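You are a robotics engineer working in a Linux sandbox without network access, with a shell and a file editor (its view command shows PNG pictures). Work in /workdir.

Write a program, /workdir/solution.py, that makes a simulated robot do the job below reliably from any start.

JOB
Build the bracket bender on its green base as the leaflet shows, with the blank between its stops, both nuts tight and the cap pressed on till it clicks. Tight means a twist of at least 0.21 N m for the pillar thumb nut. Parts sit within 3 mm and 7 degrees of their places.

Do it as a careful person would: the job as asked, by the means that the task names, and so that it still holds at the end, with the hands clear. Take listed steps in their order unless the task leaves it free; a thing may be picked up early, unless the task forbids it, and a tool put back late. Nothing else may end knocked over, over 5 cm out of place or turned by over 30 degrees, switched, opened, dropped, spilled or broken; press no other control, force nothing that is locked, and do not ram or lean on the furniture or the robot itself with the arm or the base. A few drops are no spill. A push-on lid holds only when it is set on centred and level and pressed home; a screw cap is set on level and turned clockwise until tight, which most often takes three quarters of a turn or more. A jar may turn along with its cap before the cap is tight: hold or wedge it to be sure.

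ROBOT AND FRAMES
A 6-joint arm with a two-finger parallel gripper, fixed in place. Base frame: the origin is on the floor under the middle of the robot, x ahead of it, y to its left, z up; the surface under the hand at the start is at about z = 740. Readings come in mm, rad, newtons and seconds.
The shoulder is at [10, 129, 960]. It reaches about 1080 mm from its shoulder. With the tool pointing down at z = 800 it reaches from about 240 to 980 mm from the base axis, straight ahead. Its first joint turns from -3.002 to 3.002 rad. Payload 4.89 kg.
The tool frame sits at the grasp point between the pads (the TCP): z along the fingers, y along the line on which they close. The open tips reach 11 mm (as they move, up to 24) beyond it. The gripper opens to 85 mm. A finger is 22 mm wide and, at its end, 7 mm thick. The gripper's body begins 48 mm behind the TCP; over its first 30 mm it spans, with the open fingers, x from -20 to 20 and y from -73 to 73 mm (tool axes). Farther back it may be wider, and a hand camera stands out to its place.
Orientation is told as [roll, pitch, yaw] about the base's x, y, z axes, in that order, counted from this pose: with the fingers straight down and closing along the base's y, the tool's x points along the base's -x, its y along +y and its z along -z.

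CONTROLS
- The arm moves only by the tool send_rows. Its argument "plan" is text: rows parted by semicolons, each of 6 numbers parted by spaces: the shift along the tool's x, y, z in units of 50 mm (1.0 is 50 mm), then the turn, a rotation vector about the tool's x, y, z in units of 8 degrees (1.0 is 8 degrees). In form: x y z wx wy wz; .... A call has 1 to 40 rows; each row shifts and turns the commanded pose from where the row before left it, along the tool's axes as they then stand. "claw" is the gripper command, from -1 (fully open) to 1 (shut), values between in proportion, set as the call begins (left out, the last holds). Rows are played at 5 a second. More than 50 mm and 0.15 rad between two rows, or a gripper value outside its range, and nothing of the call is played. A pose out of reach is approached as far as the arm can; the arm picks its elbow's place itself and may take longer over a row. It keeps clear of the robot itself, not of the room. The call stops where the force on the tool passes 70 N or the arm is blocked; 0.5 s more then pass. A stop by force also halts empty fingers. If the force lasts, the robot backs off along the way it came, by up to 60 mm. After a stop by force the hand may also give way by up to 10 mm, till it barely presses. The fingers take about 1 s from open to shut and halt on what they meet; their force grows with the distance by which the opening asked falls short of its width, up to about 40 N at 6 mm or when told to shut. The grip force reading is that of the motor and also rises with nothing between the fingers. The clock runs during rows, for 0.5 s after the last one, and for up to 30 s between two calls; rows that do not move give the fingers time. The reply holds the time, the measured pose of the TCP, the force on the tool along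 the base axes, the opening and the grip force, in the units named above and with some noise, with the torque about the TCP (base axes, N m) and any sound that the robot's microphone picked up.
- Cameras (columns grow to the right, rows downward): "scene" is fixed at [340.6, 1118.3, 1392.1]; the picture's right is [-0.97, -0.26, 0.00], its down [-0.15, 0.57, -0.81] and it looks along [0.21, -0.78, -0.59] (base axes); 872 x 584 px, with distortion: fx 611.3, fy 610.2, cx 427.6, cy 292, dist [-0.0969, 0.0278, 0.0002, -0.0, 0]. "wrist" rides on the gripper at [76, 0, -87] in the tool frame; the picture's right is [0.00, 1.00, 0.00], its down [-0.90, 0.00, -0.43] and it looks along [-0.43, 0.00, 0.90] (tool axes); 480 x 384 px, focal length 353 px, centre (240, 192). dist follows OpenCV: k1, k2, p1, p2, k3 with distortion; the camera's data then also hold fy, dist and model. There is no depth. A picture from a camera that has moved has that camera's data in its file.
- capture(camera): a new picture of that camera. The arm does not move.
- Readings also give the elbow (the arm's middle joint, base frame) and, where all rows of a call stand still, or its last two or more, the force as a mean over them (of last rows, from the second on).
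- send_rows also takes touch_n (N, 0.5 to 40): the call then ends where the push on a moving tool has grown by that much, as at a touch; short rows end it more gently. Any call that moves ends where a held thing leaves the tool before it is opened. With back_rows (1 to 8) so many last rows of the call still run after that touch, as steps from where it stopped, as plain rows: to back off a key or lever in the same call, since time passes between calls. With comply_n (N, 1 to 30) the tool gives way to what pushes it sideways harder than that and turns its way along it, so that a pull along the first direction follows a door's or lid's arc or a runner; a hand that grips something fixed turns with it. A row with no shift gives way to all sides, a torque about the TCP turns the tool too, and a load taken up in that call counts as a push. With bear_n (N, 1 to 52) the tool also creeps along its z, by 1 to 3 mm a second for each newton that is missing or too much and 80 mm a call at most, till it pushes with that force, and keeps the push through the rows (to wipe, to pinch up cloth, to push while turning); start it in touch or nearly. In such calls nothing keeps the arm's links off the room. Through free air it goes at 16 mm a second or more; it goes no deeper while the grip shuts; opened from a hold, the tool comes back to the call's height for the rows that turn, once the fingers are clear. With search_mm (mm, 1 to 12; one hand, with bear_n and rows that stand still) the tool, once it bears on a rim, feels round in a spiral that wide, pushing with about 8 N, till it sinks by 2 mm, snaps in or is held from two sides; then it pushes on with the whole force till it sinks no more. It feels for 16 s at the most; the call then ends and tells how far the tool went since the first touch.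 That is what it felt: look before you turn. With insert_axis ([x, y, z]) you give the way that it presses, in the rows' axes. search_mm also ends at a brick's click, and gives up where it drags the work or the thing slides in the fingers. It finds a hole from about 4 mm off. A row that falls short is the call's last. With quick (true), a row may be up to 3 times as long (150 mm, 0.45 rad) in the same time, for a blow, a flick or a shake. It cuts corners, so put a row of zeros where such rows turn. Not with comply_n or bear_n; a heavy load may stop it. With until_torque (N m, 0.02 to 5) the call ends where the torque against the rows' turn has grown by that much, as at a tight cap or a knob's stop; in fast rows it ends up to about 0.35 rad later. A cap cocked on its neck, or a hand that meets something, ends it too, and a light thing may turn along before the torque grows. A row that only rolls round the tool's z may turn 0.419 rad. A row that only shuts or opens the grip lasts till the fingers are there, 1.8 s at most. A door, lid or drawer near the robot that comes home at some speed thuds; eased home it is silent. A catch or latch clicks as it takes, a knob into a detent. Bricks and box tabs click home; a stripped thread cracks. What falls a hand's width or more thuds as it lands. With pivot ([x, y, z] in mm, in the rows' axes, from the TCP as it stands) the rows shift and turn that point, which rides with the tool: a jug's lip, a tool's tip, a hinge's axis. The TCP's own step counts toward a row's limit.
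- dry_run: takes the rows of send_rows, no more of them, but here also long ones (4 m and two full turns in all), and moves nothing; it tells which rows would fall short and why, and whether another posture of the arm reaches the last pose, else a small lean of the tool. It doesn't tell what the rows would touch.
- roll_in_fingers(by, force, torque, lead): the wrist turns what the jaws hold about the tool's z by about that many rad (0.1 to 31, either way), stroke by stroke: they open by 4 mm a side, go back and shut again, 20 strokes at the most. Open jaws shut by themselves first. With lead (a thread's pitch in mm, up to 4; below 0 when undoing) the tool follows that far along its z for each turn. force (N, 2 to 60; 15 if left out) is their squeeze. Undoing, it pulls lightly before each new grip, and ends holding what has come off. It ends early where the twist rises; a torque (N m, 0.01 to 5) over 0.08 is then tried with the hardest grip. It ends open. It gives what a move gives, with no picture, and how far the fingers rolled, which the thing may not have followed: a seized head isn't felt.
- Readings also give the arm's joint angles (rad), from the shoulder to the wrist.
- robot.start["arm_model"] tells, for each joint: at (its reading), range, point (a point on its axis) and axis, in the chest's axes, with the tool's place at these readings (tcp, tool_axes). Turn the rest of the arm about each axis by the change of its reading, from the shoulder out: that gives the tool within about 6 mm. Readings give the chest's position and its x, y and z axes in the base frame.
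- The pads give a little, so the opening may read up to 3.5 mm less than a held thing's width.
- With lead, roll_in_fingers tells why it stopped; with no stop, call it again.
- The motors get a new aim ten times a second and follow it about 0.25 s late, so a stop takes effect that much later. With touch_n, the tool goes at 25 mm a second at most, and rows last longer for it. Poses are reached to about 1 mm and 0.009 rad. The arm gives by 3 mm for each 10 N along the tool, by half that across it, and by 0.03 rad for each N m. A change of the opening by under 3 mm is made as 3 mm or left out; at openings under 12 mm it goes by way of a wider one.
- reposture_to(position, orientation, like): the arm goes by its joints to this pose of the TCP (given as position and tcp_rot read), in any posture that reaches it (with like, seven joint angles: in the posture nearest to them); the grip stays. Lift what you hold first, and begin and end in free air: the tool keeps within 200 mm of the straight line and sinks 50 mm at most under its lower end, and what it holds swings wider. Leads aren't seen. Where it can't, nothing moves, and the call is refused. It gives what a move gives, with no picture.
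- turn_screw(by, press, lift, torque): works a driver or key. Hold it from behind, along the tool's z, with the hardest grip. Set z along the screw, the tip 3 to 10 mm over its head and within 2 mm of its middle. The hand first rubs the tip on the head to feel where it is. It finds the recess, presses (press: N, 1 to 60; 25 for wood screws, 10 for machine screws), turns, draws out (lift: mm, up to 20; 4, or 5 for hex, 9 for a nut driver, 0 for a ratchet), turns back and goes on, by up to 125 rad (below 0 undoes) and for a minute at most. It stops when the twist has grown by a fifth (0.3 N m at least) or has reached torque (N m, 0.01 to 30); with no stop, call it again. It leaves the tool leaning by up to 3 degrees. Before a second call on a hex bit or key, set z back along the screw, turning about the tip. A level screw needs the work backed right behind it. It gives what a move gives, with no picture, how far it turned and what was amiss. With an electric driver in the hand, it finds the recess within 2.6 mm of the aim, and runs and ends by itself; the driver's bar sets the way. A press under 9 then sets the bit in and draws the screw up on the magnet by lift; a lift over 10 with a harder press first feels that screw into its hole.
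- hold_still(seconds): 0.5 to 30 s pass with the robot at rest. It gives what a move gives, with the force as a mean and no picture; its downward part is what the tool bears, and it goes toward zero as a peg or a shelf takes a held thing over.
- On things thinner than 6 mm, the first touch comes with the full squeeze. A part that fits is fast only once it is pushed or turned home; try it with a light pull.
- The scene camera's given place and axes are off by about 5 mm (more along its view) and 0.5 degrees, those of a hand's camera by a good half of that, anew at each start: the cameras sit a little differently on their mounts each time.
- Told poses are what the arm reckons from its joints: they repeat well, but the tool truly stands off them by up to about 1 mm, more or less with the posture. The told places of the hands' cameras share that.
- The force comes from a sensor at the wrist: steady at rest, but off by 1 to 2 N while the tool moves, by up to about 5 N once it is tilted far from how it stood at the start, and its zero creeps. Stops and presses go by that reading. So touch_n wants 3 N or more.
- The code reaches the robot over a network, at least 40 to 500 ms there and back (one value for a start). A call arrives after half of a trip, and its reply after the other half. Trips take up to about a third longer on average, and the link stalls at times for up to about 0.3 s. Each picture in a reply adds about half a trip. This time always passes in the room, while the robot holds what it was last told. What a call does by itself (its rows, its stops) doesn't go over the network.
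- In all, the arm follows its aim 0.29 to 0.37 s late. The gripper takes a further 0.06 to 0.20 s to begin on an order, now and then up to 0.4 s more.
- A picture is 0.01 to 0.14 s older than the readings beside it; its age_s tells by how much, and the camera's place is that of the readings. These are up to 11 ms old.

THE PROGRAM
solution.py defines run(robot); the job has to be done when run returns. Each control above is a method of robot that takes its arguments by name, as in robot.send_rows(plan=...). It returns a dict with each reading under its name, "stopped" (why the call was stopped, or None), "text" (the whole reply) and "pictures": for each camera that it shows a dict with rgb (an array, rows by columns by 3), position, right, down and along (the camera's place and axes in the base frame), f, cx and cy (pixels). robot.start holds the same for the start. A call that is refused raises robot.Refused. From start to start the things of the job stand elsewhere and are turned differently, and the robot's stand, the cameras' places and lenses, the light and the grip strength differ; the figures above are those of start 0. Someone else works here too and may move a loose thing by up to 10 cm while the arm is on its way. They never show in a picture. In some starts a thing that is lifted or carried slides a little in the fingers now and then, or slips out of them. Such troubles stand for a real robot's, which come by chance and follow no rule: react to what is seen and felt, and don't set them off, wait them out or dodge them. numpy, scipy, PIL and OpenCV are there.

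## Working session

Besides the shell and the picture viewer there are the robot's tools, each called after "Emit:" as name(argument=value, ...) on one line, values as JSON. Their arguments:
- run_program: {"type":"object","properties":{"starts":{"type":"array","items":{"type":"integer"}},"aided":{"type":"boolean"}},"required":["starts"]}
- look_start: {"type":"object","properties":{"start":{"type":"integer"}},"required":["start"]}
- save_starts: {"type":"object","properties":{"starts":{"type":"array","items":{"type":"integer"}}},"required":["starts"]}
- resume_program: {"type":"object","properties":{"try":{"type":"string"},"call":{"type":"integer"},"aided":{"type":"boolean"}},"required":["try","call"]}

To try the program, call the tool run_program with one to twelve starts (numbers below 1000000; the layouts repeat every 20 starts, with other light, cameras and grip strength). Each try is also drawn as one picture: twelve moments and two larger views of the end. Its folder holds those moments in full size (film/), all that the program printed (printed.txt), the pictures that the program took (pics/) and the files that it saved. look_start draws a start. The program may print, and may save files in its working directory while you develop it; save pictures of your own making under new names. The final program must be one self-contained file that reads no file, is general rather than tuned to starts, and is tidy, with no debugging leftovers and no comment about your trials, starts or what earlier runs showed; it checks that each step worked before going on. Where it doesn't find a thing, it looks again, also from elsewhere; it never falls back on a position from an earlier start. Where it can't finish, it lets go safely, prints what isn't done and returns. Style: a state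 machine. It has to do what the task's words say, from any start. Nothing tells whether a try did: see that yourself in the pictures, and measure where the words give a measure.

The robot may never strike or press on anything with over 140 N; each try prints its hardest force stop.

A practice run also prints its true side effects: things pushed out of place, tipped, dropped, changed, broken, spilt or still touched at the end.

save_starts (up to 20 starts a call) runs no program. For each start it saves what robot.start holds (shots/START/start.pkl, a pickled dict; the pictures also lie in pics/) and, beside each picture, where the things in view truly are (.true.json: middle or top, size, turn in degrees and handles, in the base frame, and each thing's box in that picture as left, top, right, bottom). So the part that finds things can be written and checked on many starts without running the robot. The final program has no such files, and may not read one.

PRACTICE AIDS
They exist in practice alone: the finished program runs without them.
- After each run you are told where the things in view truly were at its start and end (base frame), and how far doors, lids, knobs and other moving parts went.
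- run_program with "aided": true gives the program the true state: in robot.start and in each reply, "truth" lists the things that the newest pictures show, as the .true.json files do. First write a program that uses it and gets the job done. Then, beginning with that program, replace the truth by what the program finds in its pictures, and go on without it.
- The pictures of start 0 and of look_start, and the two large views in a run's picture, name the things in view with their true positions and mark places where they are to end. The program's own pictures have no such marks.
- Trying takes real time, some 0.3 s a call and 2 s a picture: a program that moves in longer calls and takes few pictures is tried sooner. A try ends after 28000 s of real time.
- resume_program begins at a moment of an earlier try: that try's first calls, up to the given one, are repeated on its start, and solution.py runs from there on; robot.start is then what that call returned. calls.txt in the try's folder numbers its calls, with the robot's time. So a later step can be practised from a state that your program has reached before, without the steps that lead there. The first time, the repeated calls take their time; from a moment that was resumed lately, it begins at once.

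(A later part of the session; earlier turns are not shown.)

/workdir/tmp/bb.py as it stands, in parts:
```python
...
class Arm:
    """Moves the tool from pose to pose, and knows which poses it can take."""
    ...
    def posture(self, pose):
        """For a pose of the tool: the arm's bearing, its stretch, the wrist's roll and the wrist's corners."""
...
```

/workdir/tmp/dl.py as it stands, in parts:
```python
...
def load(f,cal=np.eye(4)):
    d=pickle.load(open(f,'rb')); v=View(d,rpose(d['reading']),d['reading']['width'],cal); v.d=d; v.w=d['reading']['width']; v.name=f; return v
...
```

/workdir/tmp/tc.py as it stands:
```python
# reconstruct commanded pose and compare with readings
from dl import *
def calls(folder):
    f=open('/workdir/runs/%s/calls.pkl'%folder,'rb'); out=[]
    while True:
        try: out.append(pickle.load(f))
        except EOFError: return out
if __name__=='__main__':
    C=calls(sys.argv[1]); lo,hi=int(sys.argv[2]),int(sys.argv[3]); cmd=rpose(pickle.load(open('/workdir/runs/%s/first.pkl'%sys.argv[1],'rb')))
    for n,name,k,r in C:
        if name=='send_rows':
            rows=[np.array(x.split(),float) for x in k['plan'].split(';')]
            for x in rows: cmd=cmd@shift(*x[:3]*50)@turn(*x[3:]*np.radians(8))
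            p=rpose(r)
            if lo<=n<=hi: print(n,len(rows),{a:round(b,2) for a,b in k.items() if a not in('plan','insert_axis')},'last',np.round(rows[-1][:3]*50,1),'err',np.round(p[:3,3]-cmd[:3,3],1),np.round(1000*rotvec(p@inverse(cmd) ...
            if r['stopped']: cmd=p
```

```bash
cd /workdir/tmp; cat > t36.py <<'E'
from tc import *
for f,ns,pil in (('017_start72',(205,207,208),(600,265,848)),('017_start66',(207,209,210),(595+90*np.cos(np.radians(48)),241+90*np.sin(np.radians(48)),848))):
    class R: pass
    r=R(); r.start=pickle.load(open('/workdir/runs/%s/first.pkl'%f,'rb')); arm=Arm(r)
    for n,name,k,rep in calls(f):
        if n in ns and name=='send_rows':
            arm.reply=rep; c=arm.posture(arm.pose)[3]; print(n,np.round(c).tolist(),'elbow',rep['elbow'],'pillar',np.round(pil),np.round(np.linalg.norm(c-pil,axis=1)))
print(r.start['arm_model'])
E
python t36.py
```

```text
205 [[677.0, 348.0, 936.0], [583.0, 317.0, 922.0], [626.0, 190.0, 922.0]] elbow [379.0, 114.0, 1216.9] pillar [600 265 848] [143.  91. 109.]
207 [[679.0, 351.0, 934.0], [585.0, 320.0, 920.0], [628.0, 193.0, 920.0]] elbow [379.9, 115.9, 1213.9] pillar [600 265 848] [145.  92. 106.]
208 [[675.0, 385.0, 916.0], [584.0, 350.0, 893.0], [633.0, 225.0, 893.0]] elbow [391.0, 137.8, 1188.1] pillar [600 265 848] [157.  97.  69.]
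207 [[648.0, 418.0, 979.0], [568.0, 381.0, 931.0], [624.0, 259.0, 931.0]] elbow [369.9, 150.0, 1209.1] pillar [655. 308. 848.] [171. 140. 101.]
209 [[650.0, 422.0, 975.0], [570.0, 385.0, 928.0], [627.0, 263.0, 928.0]] elbow [371.8, 152.9, 1205.1] pillar [655. 308. 848.] [171. 139.  96.]
210 [[653.0, 441.0, 973.0], [576.0, 403.0, 922.0], [635.0, 283.0, 922.0]] elbow [376.9, 164.1, 1192.0] pillar [655. 308. 848.] [182. 144.  81.]
{'at': [0.47438, 0.20769, 0.0, 1.54619, 1.75406, 1.5708, 0.47456], 'range': [[-2.96706, 2.96706], [-1.65806, 1.95477], [0.0, 0.0], [0.03491, 2.86234], [-1.15192, 4.76475], [-2.96706, 2.96706], [-3.05433, 3.05433]], 'point': [[60.0, 0.0, 0.0], [-3.0, 122.8, 0.0], [-3.0, 122.8, 0.0], [134.8, 46.3, 415.9], [477.6, 222.3, 344.5], [419.6, 335.3, 344.5], [508.6, 381.0, 244.5]], 'axis': [[0.0, 0.0, 1.0], [-0.4568, 0.8896, 0.0], [0.0, 0.0, 0.0], [-0.4568, 0.8896, 0.0], [0.4568, -0.8896, 0.0], [-0.8896, -0.4568, -0.0001], [0.0001, 0.0001, -1.0]], 'slides': [False, False, False, False, False, False, False], 'tcp': [508.6, 381.0, 102.4], 'tool_axes': [[-1.0, 0.0001, -0.0001], [0.0001, 1.0, 0.0001], [0.0001, 0.0001, -1.0]]}
```

```bash
cd /workdir; ls runs/017_start60/*study* | head -2; ls runs/017_start76/*study* | head -4;  ls runs/017_start71/*study* | head; grep -E "study|plan" runs/017_start60/log.txt | head -4;  grep -E "doubtful|close look" runs/017_start74/log.txt | head -8 | cut -c1-260; awk '/^CHOOSE.*stop 61/{f=1} f' runs/017_start71/log.txt | grep -v "\[v" | head -60 | cut -c1-200
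```

```text
runs/017_start60/v018_study.pkl
runs/017_start60/v019_study.pkl
runs/017_start76/v031_study.pkl
runs/017_start76/v032_study.pkl
runs/017_start76/v039_study.pkl
runs/017_start76/v040_study.pkl
runs/017_start71/v025_study.pkl
runs/017_start71/v026_study.pkl
runs/017_start71/v029_study.pkl
runs/017_start71/v030_study.pkl
  plan dowel (553.9 551.9 763.8) L0.0 Y0.5 tilt 0.00 slant None open 22 room 12.00 lean 0.00 short 0.00 load [ 0.   -0.   41.42]
  study dowel (596.5 459.6 744.2) L90.0 Y82.4 0.73
  [v018 study]
  [v019 study]
  doubtful [(0.6, 'dowel (649.0 638.7 762.8) L0.0 Y-0.2'), (0.57, 'stop (576.0 493.8 761.4) L7.3 Y-88.4'), (0.54, 'stop (575.4 524.1 761.8) L0.0 Y-84.3'), (0.53, 'stop (575.5 524.1 761.9) L0.0 Y0.2')]
 close look at stop (575.4 524.1 761.8) L0.0 Y-84.3
  doubtful [(0.28, 'dowel (571.7 529.0 772.0) L0.0 Y-0.0'), (0.27, 'dowel (560.8 467.1 754.3) L0.0 Y-8.8'), (0.26, 'dowel (578.8 519.0 763.0) L0.0 Y-8.6'), (0.26, 'dowel (605.9 579.8 753.5) L101.1 Y171.9')]
 close look at dowel (561.9 456.7 742.8) L90.0 Y82.0
  doubtful [(0.36, 'dowel (562.3 456.7 743.1) L90.0 Y80.7'), (0.35, 'dowel (564.8 457.2 743.0) L90.0 Y-96.0'), (0.34, 'dowel (561.4 456.5 743.7) L90.0 Y88.1'), (0.23, 'dowel (568.1 482.8 763.7) L0.0 Y-0.0')]
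 close look at dowel (604.9 373.7 763.1) L0.0 Y0.0
  doubtful [(0.41, 'dowel (612.9 325.8 761.0) L84.1 Y91.6'), (0.38, 'dowel (611.0 322.7 761.1) L90.0 Y-90.9'), (0.37, 'dowel (612.7 350.3 761.7) L90.0 Y-90.3'), (0.35, 'dowel (604.3 331.1 772.5) L0.0 Y-0.0')]
 close look at dowel (558.8 472.1 754.2) L0.0 Y0.0
CHOOSE t=240 cpu=24 call=114 stop 61.40
STUDY t=240 cpu=24 call=114 stop 61.40
  polish stop (544.0 472.5 744.6) L90.0 Y-96.3 0.65 -> stop (543.9 472.6 744.6) L91.1 Y-94.6 0.70
  study stop (544.0 472.5 744.6) L90.0 Y-96.3 0.65
CHOOSE t=252 cpu=24 call=120 stop 61.40
  plan stop (544.0 472.5 744.6) L90.0 Y-96.3 tilt 90.00 slant 1.57 open 21.80 room 10.80 lean 0.00 short 0.00 load [25.75  0.   21.88]
AIM t=252 cpu=24 call=121 stop 61.40
  aim stop (543.9 472.8 744.6) L90.0 Y-94.9 0.69 (0.00 -0.43 -0.32 | -1.3 0.0 0.0)
TAKE t=261 cpu=25 call=124 stop 61.40
  at (-0.30 0.04 -1.35 | -0.0 0.1 -0.2) 21.20
  shut 8.10 24.20 [-0.2, 0.4, -0.1]
  lifted 7.50 [0.0, 0.1, -0.5] [-0.01, -0.02, -0.02]
PARK t=271 cpu=25 call=128 stop 61.40
  load   0.50 [0.24 0.11 0.16] [ 0.   -0.    0.01] 7.50
  load * 0.68 [0.04 0.19 1.95] [ 0.   -0.01  0.01] 7.50
  load   0.78 [-0.07  0.35  1.95] [-0.   -2.21 -0.01] 7.50
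  parked False [ 0.1  -0.35 -2.77] [0.4, 0.5, 0.5]
CHOOSE t=287 cpu=25 call=134 stop 61.40
STUDY t=287 cpu=25 call=134 stop 61.40
  polish stop (368.2 360.6 744.2) L90.0 Y30.5 0.74 -> stop (368.2 360.6 744.0) L90.5 Y30.3 0.73
  study stop (368.2 360.6 744.2) L90.0 Y30.5 0.74
CHOOSE t=300 cpu=25 call=140 stop 61.40
  plan stop (368.2 360.6 744.2) L90.0 Y30.5 tilt 55.00 slant None open 21.80 room 10.80 lean 35.00 short 5.55 load [10.88  0.   37.04]
AIM t=300 cpu=25 call=141 stop 61.40
  aim stop (367.9 360.8 744.2) L90.0 Y30.3 0.71 (0.00 0.34 -0.15 | 0.2 0.0 0.0)
TAKE t=306 cpu=25 call=144 stop 61.40
  floor (0.33 0.11 1.04 | 0.0 -0.4 0.0)
  at (0.25 -0.23 0.49 | 0.0 -0.4 0.0) 21.20
  shut 7.50 25.10 [-0.4, 0.6, -0.5]
  lifted 7.50 [-0.2, 0.5, -1.0] [-0.07, 0.03, 0.06]
BRING t=317 cpu=25 call=149 stop 61.40
  load   0.32 [-0.28 -0.   -0.15] [-0.  0.  0.] 7.50
  load   0.41 [-0.57 -0.02 -0.42] [ 0. -0. -0.] 7.50
  load * 0.60 [-0.79  0.36  0.24] [-0.    3.01  0.  ] 7.50
  stack 0.53 (-0.56 -0.22 -0.04 | -0.0 0.0 -0.1) far 0.53 (-0.73 2.49 -0.02 | -0.0 0.0 -1.7)
  guide die 0.36 (-0.05 -0.06 -0.03 | 0.0 0.0 0.1)
TROUBLE the stop has slid too far in the fingers
RECOVER t=324 cpu=25 call=151 stop 61.40
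  seek base 0.75 (0.61 -0.19 -0.00 | -0.0 -0.0 -0.1)
BRING t=334 cpu=26 call=154 stop 61.40
PARK t=334 cpu=26 call=154 stop 61.40
  load   0.36 [ 0.    0.02 -0.02] [-0.   -0.    0.01] 7.50
  load   0.43 [-3.15  0.1   5.71] [-0.   -0.    0.01] 7.50
  load * 0.59 [ 2.05  0.05 -1.17] [-0.    0.02  0.02] 7.50
TROUBLE there is no free table
RECOVER t=339 cpu=27 call=156 stop 61.40
  seek base 0.77 (0.06 -0.06 -0.00 | 0.0 -0.0 0.1)
BRING t=348 cpu=27 call=159 stop 61.40
  load   0.29 [-0.16  0.02 -0.1 ] [ 0.    0.   -0.01] 7.50
  load * 0.49 [-1.05  0.02 -0.6 ] [ 0.01 -0.   -0.01] 7.50
  load   0.45 [-2.24  0.32  1.17] [-0.   -3.23  0.  ] 7.50
  stack 0.57 (-0.34 -0.16 -0.04 | 0.0 0.0 0.0) far 0.56 (-0.34 0.14 -0.03 | -0.0 0.0 -0.2)
  guide die 0.39 (0.02 -0.02 -0.02 | 0.0 0.0 0.1)
TROUBLE the stop has slid too far in the fingers
RECOVER t=356 cpu=27 call=161 stop 61.40
  seek base 0.78 (0.36 0.32 -0.00 | 0.0 -0.0 -0.1)
PARK t=366 cpu=28 call=164 stop 61.40
TROUBLE there is no free table
RECOVER t=366 cpu=28 call=164 stop 61.40
  seek base 0.76 (-0.18 0.15 -0.00 | -0.0 -0.0 -0.1)
```

```bash
cd /workdir; ls; wc -l src/*.py; cat build.sh
```

```text
build.sh
pics
runs
shots
solution.py
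src
start0
tmp
   75 src/00_head.py
   64 src/05_dev.py
  221 src/10_shapes.py
  120 src/20_kit.py
  119 src/30_view.py
  273 src/40_find.py
  133 src/50_arm.py
  213 src/60_bench.py
  156 src/70_grips.py
  456 src/80_build.py
 1830 total
#!/bin/bash
# ./build.sh [dev [folder call state] | final]
cd /workdir; cat src/[0-9]*.py > tmp/bb.py
if [ "$1" = dev ]; then cp tmp/bb.py solution.py; if [ -n "$2" ]; then sed -i "s/^RESUME = None/RESUME = ('$2', $3, '$4')/" solution.py; fi; fi
if [ "$1" = final ]; then grep -v '# dev$' tmp/bb.py > tmp/final.py; fi
```

```bash
cd /workdir; cat src/00_head.py src/05_dev.py src/20_kit.py
```

```text
"""Builds the bracket bender as its leaflet shows.

Units are mm, rad and N. A pose is a 4 x 4 matrix in the robot's base frame.
Things are found by laying the edges of their drawings over the pictures.
"""
import collections
import copy
import functools
import itertools

import cv2
import numpy as np
from scipy.optimize import least_squares
from scipy.spatial.transform import Rotation

cv2.setNumThreads(1)

# ---------------------------------------------------------------- geometry

UP = np.array([0.0, 0.0, 1.0])
DOWN = np.diag([-1.0, 1.0, -1.0, 1.0])
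inverse = np.linalg.inv


def shift(x=0.0, y=0.0, z=0.0):
    pose = np.eye(4)
    pose[:3, 3] = x, y, z
    return pose


def turn(x=0.0, y=0.0, z=0.0):
    """The pose of a turn by this rotation vector."""
    pose = np.eye(4)
    pose[:3, :3] = cv2.Rodrigues(np.array([x, y, z], float))[0]
    return pose


def carry(pose, points):
    return np.asarray(points) @ pose[:3, :3].T + pose[:3, 3]


def rotvec(pose):
    return Rotation.from_matrix(pose[:3, :3]).as_rotvec()


def unit(v):
    return v / (np.linalg.norm(v, axis=-1, keepdims=True) + 1e-12)


def wrap(angle, period=2 * np.pi):
    return (angle + period / 2) % period - period / 2


def heading(pose, axis=0):
    return np.arctan2(pose[1, axis], pose[0, axis])


def lean(pose):
    """The angle between a pose's z axis and the vertical."""
    return np.arccos(np.clip(pose[2, 2], -1, 1))


def apart(a, b):
    """The level distance between two poses."""
    return np.linalg.norm(a[:2, 3] - b[:2, 3])


def nudged(pose, step, about):
    """The pose after a shift and a turn about a point, both along the base axes."""
    return shift(*(about + step[:3])) @ turn(*step[3:]) @ shift(*-about) @ pose


def hand_down(x, y, z, yaw=0.0):
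    return shift(x, y, z) @ turn(z=yaw) @ DOWN

import os, time, pickle, traceback  # dev
np.set_printoptions(precision=2, suppress=True, linewidth=200)  # dev
LOG = {"file": None, "n": 0, "calls": 0}  # dev
def log(*a):  # dev
    line = " ".join("%.2f" % x if isinstance(x, (float, np.floating)) else str(x) for x in a)  # dev
    (LOG["file"].write(line + "\n"), LOG["file"].flush()) if LOG["file"] else print(line)  # dev
def ps(t):  # dev
    p = t.pose  # dev
    return '%s (%.1f %.1f %.1f) L%.1f Y%.1f' % (t.kind.name if t.kind else '', *t.middle, np.degrees(lean(p)), np.degrees(heading(p, 0 if abs(p[2, 2]) > .9 else 2)))  # dev
def dp(a, b):  # dev
    d = inverse(a) @ b  # dev
    return '(%.2f %.2f %.2f | %.1f %.1f %.1f)' % (*d[:3, 3], *np.degrees(rotvec(d)))  # dev
def keep(name, view, things, **more):  # dev
    if LOG["file"]:  # dev
        LOG["n"] += 1  # dev
        d = dict(jpg=cv2.imencode(".png", view.rgb)[1], lens=view.lens, pose=view.pose, tool=view.tool, screens=[s.pose for s in view.screens], things=[(t.kind.name, t.pose) for t in things], **more)  # dev
        pickle.dump(d, open("v%03d_%s.pkl" % (LOG["n"], name), "wb"))  # dev
        log("  [v%03d %s]" % (LOG["n"], name))  # dev
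def plain(x):  # dev
    if isinstance(x, Thing): return ("T", x.kind.name, x.pose, id(x))  # dev
    if isinstance(x, Kind): return ("K", x.name)  # dev
    if isinstance(x, Grip): return ("G", tuple(x))  # dev
    if isinstance(x, Step): return ("S", STEPS.index(x))  # dev
    if isinstance(x, list): return ("L", [plain(v) for v in x])  # dev
    return ("V", x)  # dev
def unplain(x, memo):  # dev
    kinds = {k.name: k for k in globals().values() if isinstance(k, Kind)}  # dev
    if x[0] == "T": return memo.setdefault(x[3], kinds[x[1]].at(shift(*x[2][:3, 3]) @ turn(*rotvec(x[2]))))  # dev
    if x[0] == "K": return kinds[x[1]]  # dev
    if x[0] == "G": return Grip(*x[1])  # dev
    if x[0] == "S": return STEPS[x[1]]  # dev
    if x[0] == "L": return [unplain(v, memo) for v in x[1]]  # dev
    return x[1]  # dev
def snapshot(builder, state):  # dev
    skip = ("robot", "arm", "bench", "planner")  # dev
    d = [{k: plain(v) for k, v in vars(o).items() if k not in skip} for o in (builder, builder.bench)] + [{"offset": plain(builder.arm.offset)}]  # dev
    with open("states.pkl", "ab") as f: pickle.dump((LOG["calls"], state.__name__, d), f)  # dev
def restore(robot):  # dev
    LOG["file"] = open("log.txt", "w")  # dev
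    for name in ("send_rows", "capture", "dry_run", "roll_in_fingers", "hold_still"):  # dev
        def counted(f=getattr(robot, name), name=name, **k):  # dev
            LOG["calls"] += 1  # dev
            r = f(**k)  # dev
            with open("calls.pkl", "ab") as out: pickle.dump((LOG["calls"], name, k, {a: (b if a != "pictures" else {c: {e: g for e, g in d.items() if e != "rgb"} for c, d in b.items()}) for a, b in r.items() if a != "truth"}), out)  # dev
            if name != "capture" and name != "dry_run":  # dev
                with open("replies.txt", "a") as out: out.write("%d %s %s\n   %s\n" % (LOG["calls"], name, {a: (b if a != "plan" else b.count(";") + 1) for a, b in k.items()}, r["text"].split("truth")[0].replace("\n", " | ")[:900]))  # dev
            return r  # dev
        setattr(robot, name, counted)  # dev
    if RESUME:  # dev
        folder, call, name = RESUME  # dev
        first = pickle.load(open("/workdir/runs/%s/first.pkl" % folder, "rb"))  # dev
        for k in first: robot.start.setdefault(k, first[k])  # dev
        with open("/workdir/runs/%s/states.pkl" % folder, "rb") as f:  # dev
            while True:  # dev
                n, state, d = pickle.load(f)  # dev
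                if n == call and state == name: break  # dev
        builder, memo = Builder(robot), {}  # dev
        LOG["calls"] = call  # dev
        for o, dd in zip((builder, builder.bench, builder.arm), d):  # dev
            for k, v in dd.items(): setattr(o, k, unplain(v, memo))  # dev
        builder.arm.aim = builder.arm.pose  # dev
    pickle.dump({k: v for k, v in robot.start.items() if k != "pictures"}, open("first.pkl", "wb"))  # dev
    if RESUME: return builder, getattr(builder, name)  # dev
RESUME = None  # dev

# ---------------------------------------------------------------- drawings

TABLE_Z = 740.0
BOARD_TOP = 8.8
PILLAR_X, DOWEL_X, STOP_X = 90.0, 40.0, 61.4
SHOULDER, PILLAR_TOP = 70.0, 90.0
BOTH = (-1, 1)
LARGE = 30.0  # the size from which a part has edges enough to be told at a glance


class Kind:
    """A kind of thing: its drawing, its colour, and how it rests and is held.

    band: the heights between which the pads hold it; widths: its width along its y and x;
    period: the turn after which it looks the same; rests: the leans at which it can lie.
    """

    def __init__(self, name, colour, shape, band=None, widths=(), period=0.0, rests=(0,), offsets=(0,)):
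        self.name, self.colour, self.shape = name, colour, shape
        self.band, self.widths, self.period, self.rests = band, widths, period, np.radians(rests)
        self.offsets, self.height = offsets, shape.high[2]

    def at(self, pose):
        return Thing(self.shape, pose, self)


def ring(outer, bore, height):
    return Shape([Round(outer, 0, height)], [Round(bore, 0, height)])


def pillar(x):
    return turned([(6.9, 0), (6.9, SHOULDER - 1.6), (5.8, SHOULDER), (4, SHOULDER),
                   (4, PILLAR_TOP - 1.2), (3, PILLAR_TOP)], x)


def board(*fixtures):
    return [slab(250, 230, 0, BOARD_TOP), block(-125, 125, 107, 115, BOARD_TOP, 24), *fixtures]


def peg(x, y, radius, height):
    return Round(radius, BOARD_TOP, BOARD_TOP + height, x=x, y=y)


BASE = Kind("base", "green",
            Shape([slab(229.6, 91.8, -18, 0), *pillar(-PILLAR_X), *pillar(PILLAR_X)],
                  [Round(4.1, -12, 0, x=s * DOWEL_X) for s in BOTH]), period=np.pi)
DIE_BOARD = Kind("die board", "wood", Shape(
    board(block(-2, 54, -88, -66, BOARD_TOP, 23), block(66, 116, -88, -66, BOARD_TOP, 21.3),
          block(14, 22, -22, 18, BOARD_TOP, 20.8), block(74, 82, -22, 18, BOARD_TOP, 20.8),
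          peg(-98, -62.5, 10.5, 8), peg(-46, -62.5, 10.5, 8), peg(-85, 7, 5.5, 11), peg(-85, 65, 5.5, 11)),
    [Round(r, BOARD_TOP, 23, x=x, y=-77) for r, x in ((4.4, 9), (4.4, 43), (3.5, 76), (3.5, 106))]),
    period=2 * np.pi)
PUNCH_BOARD = Kind("punch board", "wood", Shape(
    board(block(-60, -51, 41, 102, BOARD_TOP, 16.8), block(51, 60, 41, 102, BOARD_TOP, 16.8),
          peg(-14, -75, 6, 11), peg(-14, -3, 6, 11), peg(42, -75, 9, 8), peg(42, -3, 9, 8))), period=2 * np.pi)
LEAFLET = Kind("leaflet", "steel", Shape([slab(297, 418, 0, 2)]), period=np.pi, rests=[-62])

DOWEL = Kind("dowel", "steel", Shape(turned([(2.9, 0), (4, 1.4), (4, 28.6), (2.9, 30)])),
             (17, 30), [8], rests=[0, 90])
DIE = Kind("die", "steel",
           Shape([slab(136, 56, 0, 24)],
                 [slab(32.4, 56, 8.8, 24, (42.8, 56))] + [Round(4.3, 0, 24, x=s * DOWEL_X) for s in BOTH]
                 + [Round(3.1, 11, 24, x=s * STOP_X) for s in BOTH]),
           (9, 24), [56], np.pi, offsets=(-28, 28))
STOP = Kind("stop", "brass", Shape(turned([(1.8, 0), (3, 1.5), (3, 12), (3.9, 12), (3.9, 25.2), (2.8, 27)])),
            (15, 27), [7.8], rests=[0, 90, 180])
BLANK = Kind("blank", "steel",
             Shape([Prism([(57, -23.6), (57, 23.6), (16, 27), (-16, 27),
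                           (-57, 23.6), (-57, -23.6), (-16, -27), (16, -27)], 0, 1.5)],
                   [block(s * 15 - 0.3, s * 15 + 0.3, -27, 27, 1.2, 1.5) for s in BOTH]),
             (-5, 1.5), [54], np.pi)
SEAT = Kind("spring seat", "dark", ring(15.9, 7.6, 4.8), (-1.5, 4.8), [32])
SPRING = Kind("spring", "red",
              Shape(turned([(13.3, 0), (14.4, 1.2), (14.4, 43.4), (13.3, 44.6)]), [Round(7.4, 0, 44.6)]),
              (28, 44.6), [28.8], rests=[0, 90])
PLATE = Kind("plate", "brass",
             Shape([slab(219.8, 54, 0, 11.8)], [slab(29.4, 32.2, 0, 11.8)]
                   + [Round(11.3, 0, 11.8, x=s * PILLAR_X) for s in BOTH]),
             (-1, 11.8), [54], np.pi)
BUSH = Kind("bush", "brass",
            Shape(turned([(9.3, 0), (10.8, 2.2), (10.8, 12), (15, 12), (15, 19.5)]), [Round(7.2, 0, 19.5)]),
            (13, 19.5), [30], rests=[0, 66, 180])
PUNCH = Kind("punch", "dark",
             Shape([slab(24, 27, 0, 2.5, (28.8, 31.6)), slab(28.8, 31.6, 2.5, 33), slab(43.8, 35.6, 33, 42.2),
                    *turned([(6.8, 42.2), (6.8, 52.6), (5.6, 54)])]),
             (34.2, 42.2), [35.6, 43.8], np.pi, rests=[0, 82])
WASHER = Kind("washer", "steel", ring(13.9, 4.3, 3.6), (0, 3.6), [28])
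NUT = Kind("nut", "dark", Shape([Round(10.5, 0, 4.5), Round(13.8, 4.5, 17.5)], [Round(4.1, 0, 17.5)]),
           (6, 17.5), [28], rests=[0, 90, 180])
CAP = Kind("cap", "dark", Shape(turned([(14.8, 0), (14.8, 17), (9, 20.5)]), [Round(7, 0, 12)]),
           (4, 17), [29.6], rests=[0, 90, 180])

# Where each board offers its parts: the foot's place in the board's frame.
HOMES = {
    DIE_BOARD: [(DIE, 48, 66, BOARD_TOP), (BLANK, 48, -2, 20.8), (SEAT, -98, -62.5, 16.8), (SEAT, -46, -62.5, 16.8),
                (SPRING, -85, 7, BOARD_TOP), (SPRING, -85, 65, BOARD_TOP), (STOP, 76, -77, 9.4), (STOP, 106, -77, 9.4),
                (DOWEL, 9, -77, 9.2), (DOWEL, 43, -77, 9.2)],
    PUNCH_BOARD: [(PLATE, 0, 71.5, 16.8), (WASHER, 42, -75, 16.8), (WASHER, 42, -3, 16.8),
                  (PUNCH, -85, -3, BOARD_TOP), (BUSH, -14, -75, BOARD_TOP), (BUSH, -14, -3, BOARD_TOP),
                  (NUT, 98, -75, BOARD_TOP), (NUT, 98, -3, BOARD_TOP), (CAP, -85, -75, BOARD_TOP)],
}

# The hand, in the tool frame; a finger's frame is at its tip, on the pad's face.
FINGER = Shape([block(-11, 11, 0, 7, -37, 0), block(-8, 8, 7, 13.5, -37, -7),
                block(-14, 14, 0, 16, -60, -35), block(-14, 14, 16, 40, -75, -41)])
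PALM = Shape([slab(40, 128, -100, -48), Round(39, -200, -92), block(-55, -30, -22, 22, -127, -86),
              block(35, 100, -14, 14, -135, -86)])
OPEN_PADS = Shape([block(10.7, 11, 44.15, 49.4, -26.4, 7.6), block(10.7, 11, -49.4, -44.15, -26.4, 7.6)])
EYE, GAZE = np.array([76, 0, -87]), np.array([-0.36, 0, 0.933])


def tip_reach(width):
    """How far the finger tips stand beyond the TCP at this opening."""
    return np.interp(width, [0, 9, 17, 30, 42.5, 64, 85.3], [24.4, 24.7, 24.7, 23.9, 22.9, 18.4, 11.1])


def finger_poses(width):
    return [turn(z=side) @ shift(0, width / 2, tip_reach(width)) for side in (0, np.pi)]
```

```bash
cd /workdir; cat src/50_arm.py src/70_grips.py
```

```text
# ---------------------------------------------------------------- the arm

GIVE = 0.33  # how far the arm gives for each newton


class Trouble(Exception):
    """A step that did not work."""


class Arm:
    """Moves the tool from pose to pose, and knows which poses it can take."""

    def __init__(self, robot):
        self.robot, self.reply = robot, robot.start
        self.shoulder = np.add(robot.start["chest position"], robot.start["arm_model"]["point"][0])
        self.offset = np.eye(4)  # from the told tool frame to the one between the pads
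        self.aim = self.pose  # where the rows so far have sent the tool
        self.heard = ""

    @property
    def pose(self):
        pose = shift(*self.reply["position"])
        pose[:3, :3] = Rotation.from_euler("xyz", self.reply["tcp_rot"]).as_matrix()
        return pose @ DOWN @ self.offset

    @property
    def width(self):
        return self.reply["width"]

    def posture(self, pose):
        """For a pose of the tool: the arm's bearing, its stretch, the wrist's roll and the wrist's corners."""
        wrist = carry(pose, [0, 0, -242])
        x, y, _ = wrist - self.shoulder
        bearing = np.arctan2(y, x) - np.arcsin(min(1, 134 / np.hypot(x, y)))
        side = np.array([-np.sin(bearing), np.cos(bearing), 0])
        forward = unit(np.cross(pose[:3, 2], side))
        corners = np.array([wrist, wrist - 100 * forward, wrist - 100 * forward - 134 * side])
        roll = np.arctan2(forward @ pose[:3, 1], -forward @ pose[:3, 0])
        return bearing, np.linalg.norm(corners[2] - self.shoulder), roll, corners

    def reaches(self, pose):
        _, stretch, roll, corners = self.posture(pose)
        return 260 < stretch < 808 and abs(roll) < 2.85 and np.hypot(*(corners[0] - self.shoulder)[:2]) > 270

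    def between(self, start, goal):
        """The poses on the way to a goal; the hand rolls the way that the wrist's range allows."""
        ends = []
        for pose in (start, goal):
            swing = unit(np.cross(pose[:3, 2], UP)) * lean(pose @ DOWN)
            yaw, bearing = heading(turn(*-swing) @ pose @ DOWN), self.posture(pose)[0]
            ends.append(np.r_[pose[:3, 3], swing, bearing + wrap(yaw - bearing)])
        change = ends[1] - ends[0]
        angle = np.linalg.norm(change[3:6]) + abs(change[6])
        count = int(max(np.linalg.norm(change[:3]) / 40, angle / 0.14)) + 1
        return [shift(*q[:3]) @ turn(*q[3:6]) @ turn(z=q[6]) @ DOWN for q in np.linspace(*ends, count + 1)[1:]]

    def rows(self, poses):
        told = [pose @ inverse(self.offset) for pose in [self.aim, *poses]]
        steps = [inverse(a) @ b for a, b in zip(told, told[1:])]
        return ";".join(" ".join(f"{v:.5f}" for v in [*step[:3, 3] / 50, *rotvec(step) / np.radians(8)])
                        for step in steps)

    def route(self, goals):
        poses = [self.aim]
        for goal in goals:
            poses += self.between(poses[-1], goal)
        return poses[1:]

    def can(self, *goals):
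        """Whether a dry run takes the tool down to each of these poses in turn."""
        poses = self.route([shift(z=up) @ goal for goal in goals for up in (120, 0, 120)])
        reply = self.robot.dry_run(plan=self.rows(poses[::-(1 + len(poses) // 40)][::-1]))
        log("  dry", reply["text"][:150]) if "would fall short" in reply else 0  # dev
        return "would fall short" not in reply

    def call(self, control, **arguments):
        """Calls a control; tells why it stopped, or None."""
        self.reply = getattr(self.robot, control)(**arguments)
        self.aim = self.pose
        self.heard += self.reply.get("heard") or ""
        log("  HEARD", self.reply["heard"], self.reply["stopped"]) if self.reply.get("heard") else 0  # dev
        return self.reply["stopped"]

    def play(self, poses, **options):
        """Sends the rows that lead through these poses; tells why the arm stopped early, or None."""
        for first in range(0, len(poses), 40):
            piece = poses[first:first + 40]
            if self.call("send_rows", plan=self.rows(piece), **options):
                break
            if self.miss(piece[-1]) < 12:
                self.aim = piece[-1]
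        return self.reply["stopped"]

    def miss(self, pose):
        """How far the tool is from a pose, its turn counted at the hand's length."""
        error = inverse(self.pose) @ pose
        return max(np.linalg.norm(error[:3, 3]), 150 * np.linalg.norm(rotvec(error)))

    def go(self, *goals, width=None, exact=True):
        """Moves through free air. An exact move ends with a step long enough for the motors to take up its aim."""
        poses = self.route(goals) + ([shift(z=5) @ goals[-1] @ turn(z=0.04)] + [goals[-1]] * 4 if exact else [])
        stopped = self.play(poses, **({} if width is None else claw(width)))
        if stopped or self.miss(goals[-1]) > 7:
            self.aim = self.pose
            raise Trouble(f"the arm did not arrive ({(stopped or 'out of reach').split(';')[0]})")

    def creep(self, goal, force, step=1.2, way=UP):
        """Comes to a pose along an axis in short rows; tells whether a touch of this force ended the move."""
        length = way @ (self.aim - goal)[:3, 3]
        rests = np.linspace(length, 0, 1 + max(1, int(abs(length) / step)))[1:]
        touched = bool(self.play([shift(*rest * way) @ goal for rest in rests], touch_n=force))
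        if touched:
            self.aim = shift(*way * (way @ (self.pose - goal)[:3, 3])) @ goal
        return touched

    def bear(self, force, seconds=1, **options):
        """Pushes straight down with this force, then eases off where the tool got to."""
        stopped = self.call("send_rows", plan=self.rows([self.aim] * 5 * seconds), bear_n=force,
                            insert_axis=list(-self.aim[2, :3]), **options)
        log("  bear", self.reply["ft_force"], {k: v for k, v in self.reply.items() if k in ("heard", "stopped", "the tool went since the first touch")})  # dev
        here = self.pose
        if not stopped:
            self.aim = shift(*-GIVE * np.array(self.reply["ft_force"])) @ here
        self.play([here])

    def set_width(self, width):
        self.play([self.aim], **claw(width))


def claw(width):
    return {"claw": float(np.clip(1 - width / 42.5, -1, 1))}


# ---------------------------------------------------------------- grips

Step = collections.namedtuple("Step", "kind on x z entry")
"""A part's place: along the thing that locates it, and over the base's top; entry: the height at which it is guided."""

STEPS = [Step(kind, on, side * x, z, entry) for kind, on, x, z, entry in (
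    (DOWEL, BASE, DOWEL_X, -12, 0), (DIE, BASE, 0, 0, 18), (STOP, DIE, STOP_X, 12, 24), (BLANK, DIE, 0, 24, 39),
    (SEAT, BASE, PILLAR_X, 0, 90), (SPRING, BASE, PILLAR_X, 4.9, 90), (PLATE, BASE, 0, 49.5, 90),
    (BUSH, BASE, PILLAR_X, 49.5, 90), (PUNCH, PLATE, 0, 28.5, 61.5), (WASHER, BASE, PILLAR_X, 70, 90),
    (NUT, BASE, PILLAR_X, 73.6, 90), (CAP, PUNCH, 0, 70.8, 82.5)) for side in (BOTH if x else [0])]

Grip = collections.namedtuple("Grip", "tool width opening room")
GAP = 0.8  # the least room for a finger


def spins(kind):
    return np.arange(0, 2 * np.pi - 0.01, kind.period or np.pi / 12)


def between_pads(frame, tool, width):
    """The heights on a part's axis that lie between the pads."""
    heights = np.arange(-40, 90, 0.25)
    x, _, z = carry(inverse(tool) @ frame, np.outer(heights, UP)).T
    return heights[(abs(x) < 11) & (z < tip_reach(width)) & (z > tip_reach(width) - 37)]


def holds(kind, frame, tool, width):
    """Whether enough of a part lies between the pads."""
    low, high = max(kind.band[0], 0), kind.band[1]
    heights = between_pads(frame, tool, width)
    return 0.25 * ((heights >= low) & (heights <= high)).sum() >= min(4.5, 0.45 * (high - low))


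def raw_grips(part, tilt):
    """Tool poses that hold a part near its top, at this angle to its axis; each with its frame and width."""
    kind, floor = part.kind, part.hull[:, 2].min()
    ends = [np.eye(4)] + ([shift(z=kind.height) @ turn(y=np.pi)] if kind in EITHER_WAY_UP else [])
    for pose in (part.pose @ end for end in ends):
        if kind.period:
            sides = [(k * np.pi / 2, kind.widths[k % 2]) for k in range(4) if k % 2 < len(kind.widths)]
        else:
            sides = [(np.arctan2(pose[2, 1], pose[2, 0]) + spin, kind.widths[0]) for spin in spins(kind)]
        for (spin, width), offset in itertools.product(sides, kind.offsets):
            frame = pose @ turn(z=spin) @ shift(x=offset)
            tool = (frame @ shift(z=np.mean(kind.band)) @ turn(y=tilt) @ DOWN
                    @ shift(z=min(8, width / 2) - tip_reach(width)))
            if lean(tool @ DOWN) > 1.1 or abs(tool[2, 1]) > 0.65:
                continue
            if abs(frame[2, 2]) < 0.7:
                corners = carry(tool, [[x, y * (width / 2 + 10), tip_reach(width)] for x in (-11, 11) for y in BOTH])
                tool = shift(z=max(0, floor + GAP - corners[:, 2].min())) @ tool
            heights = between_pads(frame, tool, width)
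            if len(heights):
                start = max(kind.band[0], kind.band[1] - np.ptp(heights))
                yield shift(*frame[:3, 2] * (start - heights[0])) @ tool, frame, width, pose if kind.period else frame


class Planner:
    """Chooses how to take a part and how to put it down."""

    def __init__(self, bench):
        self.bench, self.arm = bench, bench.arm

    def merit(self, tool, room):
        return min(room, 4) - 0.4 * abs(self.arm.posture(tool)[2]) - 8 * abs(tool[2, 1])

    def grips(self, part, tilt):
        """The grips at this angle to a part's axis for which there is room, the best first; each with its load."""
        found = []
        for tool, frame, width, pose in raw_grips(part, tilt):
            if not self.bench.allows(tool):
                continue
            for opening in np.minimum(width + np.array([14, 9, 5]), 85):
                lifted = tool
                for _ in range(3):
                    room = min(self.bench.room(lifted, w, part) for w in (width, opening))
                    if room < GAP - 0.05:
                        lifted = shift(z=GAP - room) @ lifted
                above = [lifted @ shift(z=-back) for back in (12, 30, 60)]
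                if (room >= GAP - 0.05 and holds(part.kind, frame, lifted, width) and self.bench.allows(above[-1])
                        and all(self.bench.room(pose, opening, part) > GAP for pose in above)):
                    room = self.bench.room(above[0], opening, part) + min(room, 2)
                    merit = self.merit(lifted, room) + 0.2 * (opening - width) - 0.5 * (lifted - tool)[2, 3]
                    found.append((merit, Grip(lifted, width, opening, room), part.at(inverse(lifted) @ pose)))
                    break
        return [pair[1:] for pair in sorted(found, key=lambda entry: -entry[0])]

    def landing(self, load, width, goals, spare=0.0):
        """The best tool pose that puts a load on one of the goals, and how far above that the hand has to stop."""
        found = []
        for goal in goals:
            tool = goal @ inverse(load.pose)
            if lean(tool @ DOWN) > 1.1 or not self.bench.allows(tool) or not self.bench.allows(shift(z=110) @ tool):
                continue
            short = 0.0
            while short <= spare:
                room = min(self.bench.room(shift(z=short) @ tool, w) for w in (width, width + 7))
                if room >= 0.45:
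                    above = min(self.bench.room(shift(z=short + up) @ tool, width + 7) for up in (10, 25, 50, 100))
                    if above >= 0.45:
                        found.append((self.merit(tool, room + above) - short, tool, short))
                    break
                short += max(0.5, 0.5 - room)
        return max(found, key=lambda entry: entry[0])[1:] if found else None

    def places(self, step):
        """The poses in which a step's part is in its place."""
        base = self.bench.base.pose
        guide = next((thing.pose for thing in self.bench.built if thing.kind is step.on), base)
        x, y, _ = carry(inverse(base) @ guide, [step.x, 0, 0])
        place = base @ shift(x, y, step.z) @ turn(z=wrap(heading(guide) - heading(base), np.pi))
        return [place @ turn(z=spin) for spin in spins(step.kind)]

    def fitting(self, load, width, step):
        """The landing that puts a load in its place."""
        return self.landing(load, width, self.places(step), self.spare(step))

    def spare(self, step):
        """How far over its place a part may be let go."""
        return min(step.entry - step.z - 5, 28)

    def parking(self, load, width, slants):
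        """The landing that puts a load on free table at one of these leans; the thin blank goes on its rails."""
        bench, kind = self.bench, load.kind
        if kind is BLANK:
            return self.landing(load, width, [home.pose @ turn(z=spin) for home in bench.homes()
                                              if home.kind is kind for spin in spins(kind)])
        frame = shift(*bench.base.middle[:2], bench.table + 5) @ turn(z=bench.backward())
        spots = [carry(frame, [-x, y, 0]) for x in (200, 240) for y in (0, -60, 60, -120, 120)]
        free = [min(70 + kind.shape.size, *(thing.distance(spot) for thing in bench.things())) for spot in spots]
        spots = [spots[k] for k in np.argsort(-np.array(free), kind="stable")[:5] if free[k] > kind.shape.size + 8]
        for slant, spot in itertools.product(slants, spots):
            rests = [shift(*spot[:2]) @ turn(z=yaw) @ rest.pose for yaw in np.arange(0, 6.2, np.pi / 6)
                     for rest in laid(kind, slant, bench.table, np.arange(4) * np.pi / 2)]
            landing = self.landing(load, width, [rest for rest in rests if abs((rest @ inverse(load.pose))[2, 1]) < 0.1])
            if landing:
                return landing

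    def plan(self, part, step, direct=True):
        """A grip and its load, and the lean at which the part is to be parked first, or None if it needn't be."""
        choices = [(None, tilt) for tilt in (TILTS if part.kind in FITTED_ASLANT else [0]) if direct]
        choices += [(0.0, tilt) for tilt in TILTS]
        choices += [(slant, tilt) for slant in part.kind.rests if 1 < slant < 2 for tilt in slant + SWINGS]
        for slant, tilt in choices:
            for grip, load in itertools.chain(*(self.grips(part, side * tilt)[:4] for side in (BOTH if tilt else [0]))):
                landing = self.fitting(load, grip.width, step) if slant is None else self.parking(load, grip.width, [slant])
                if landing and (not tilt or self.arm.can(grip.tool, landing[0])):
                    log("  plan", ps(part), "tilt", np.degrees(tilt), "slant", slant, "open", grip.opening, "room", grip.room, "lean", np.degrees(lean(grip.tool @ DOWN)), "short", landing[1], "load", load.pose[:3, 3])  # dev
                    return grip, load, slant


TILTS = np.radians([0, 15, 25, 35, 45, 55])
SWINGS = np.radians([0, -15, 15, -30, 30, 45])
EITHER_WAY_UP = (DOWEL, SEAT, SPRING, WASHER)
FITTED_ASLANT = (DOWEL, STOP, SPRING)
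```

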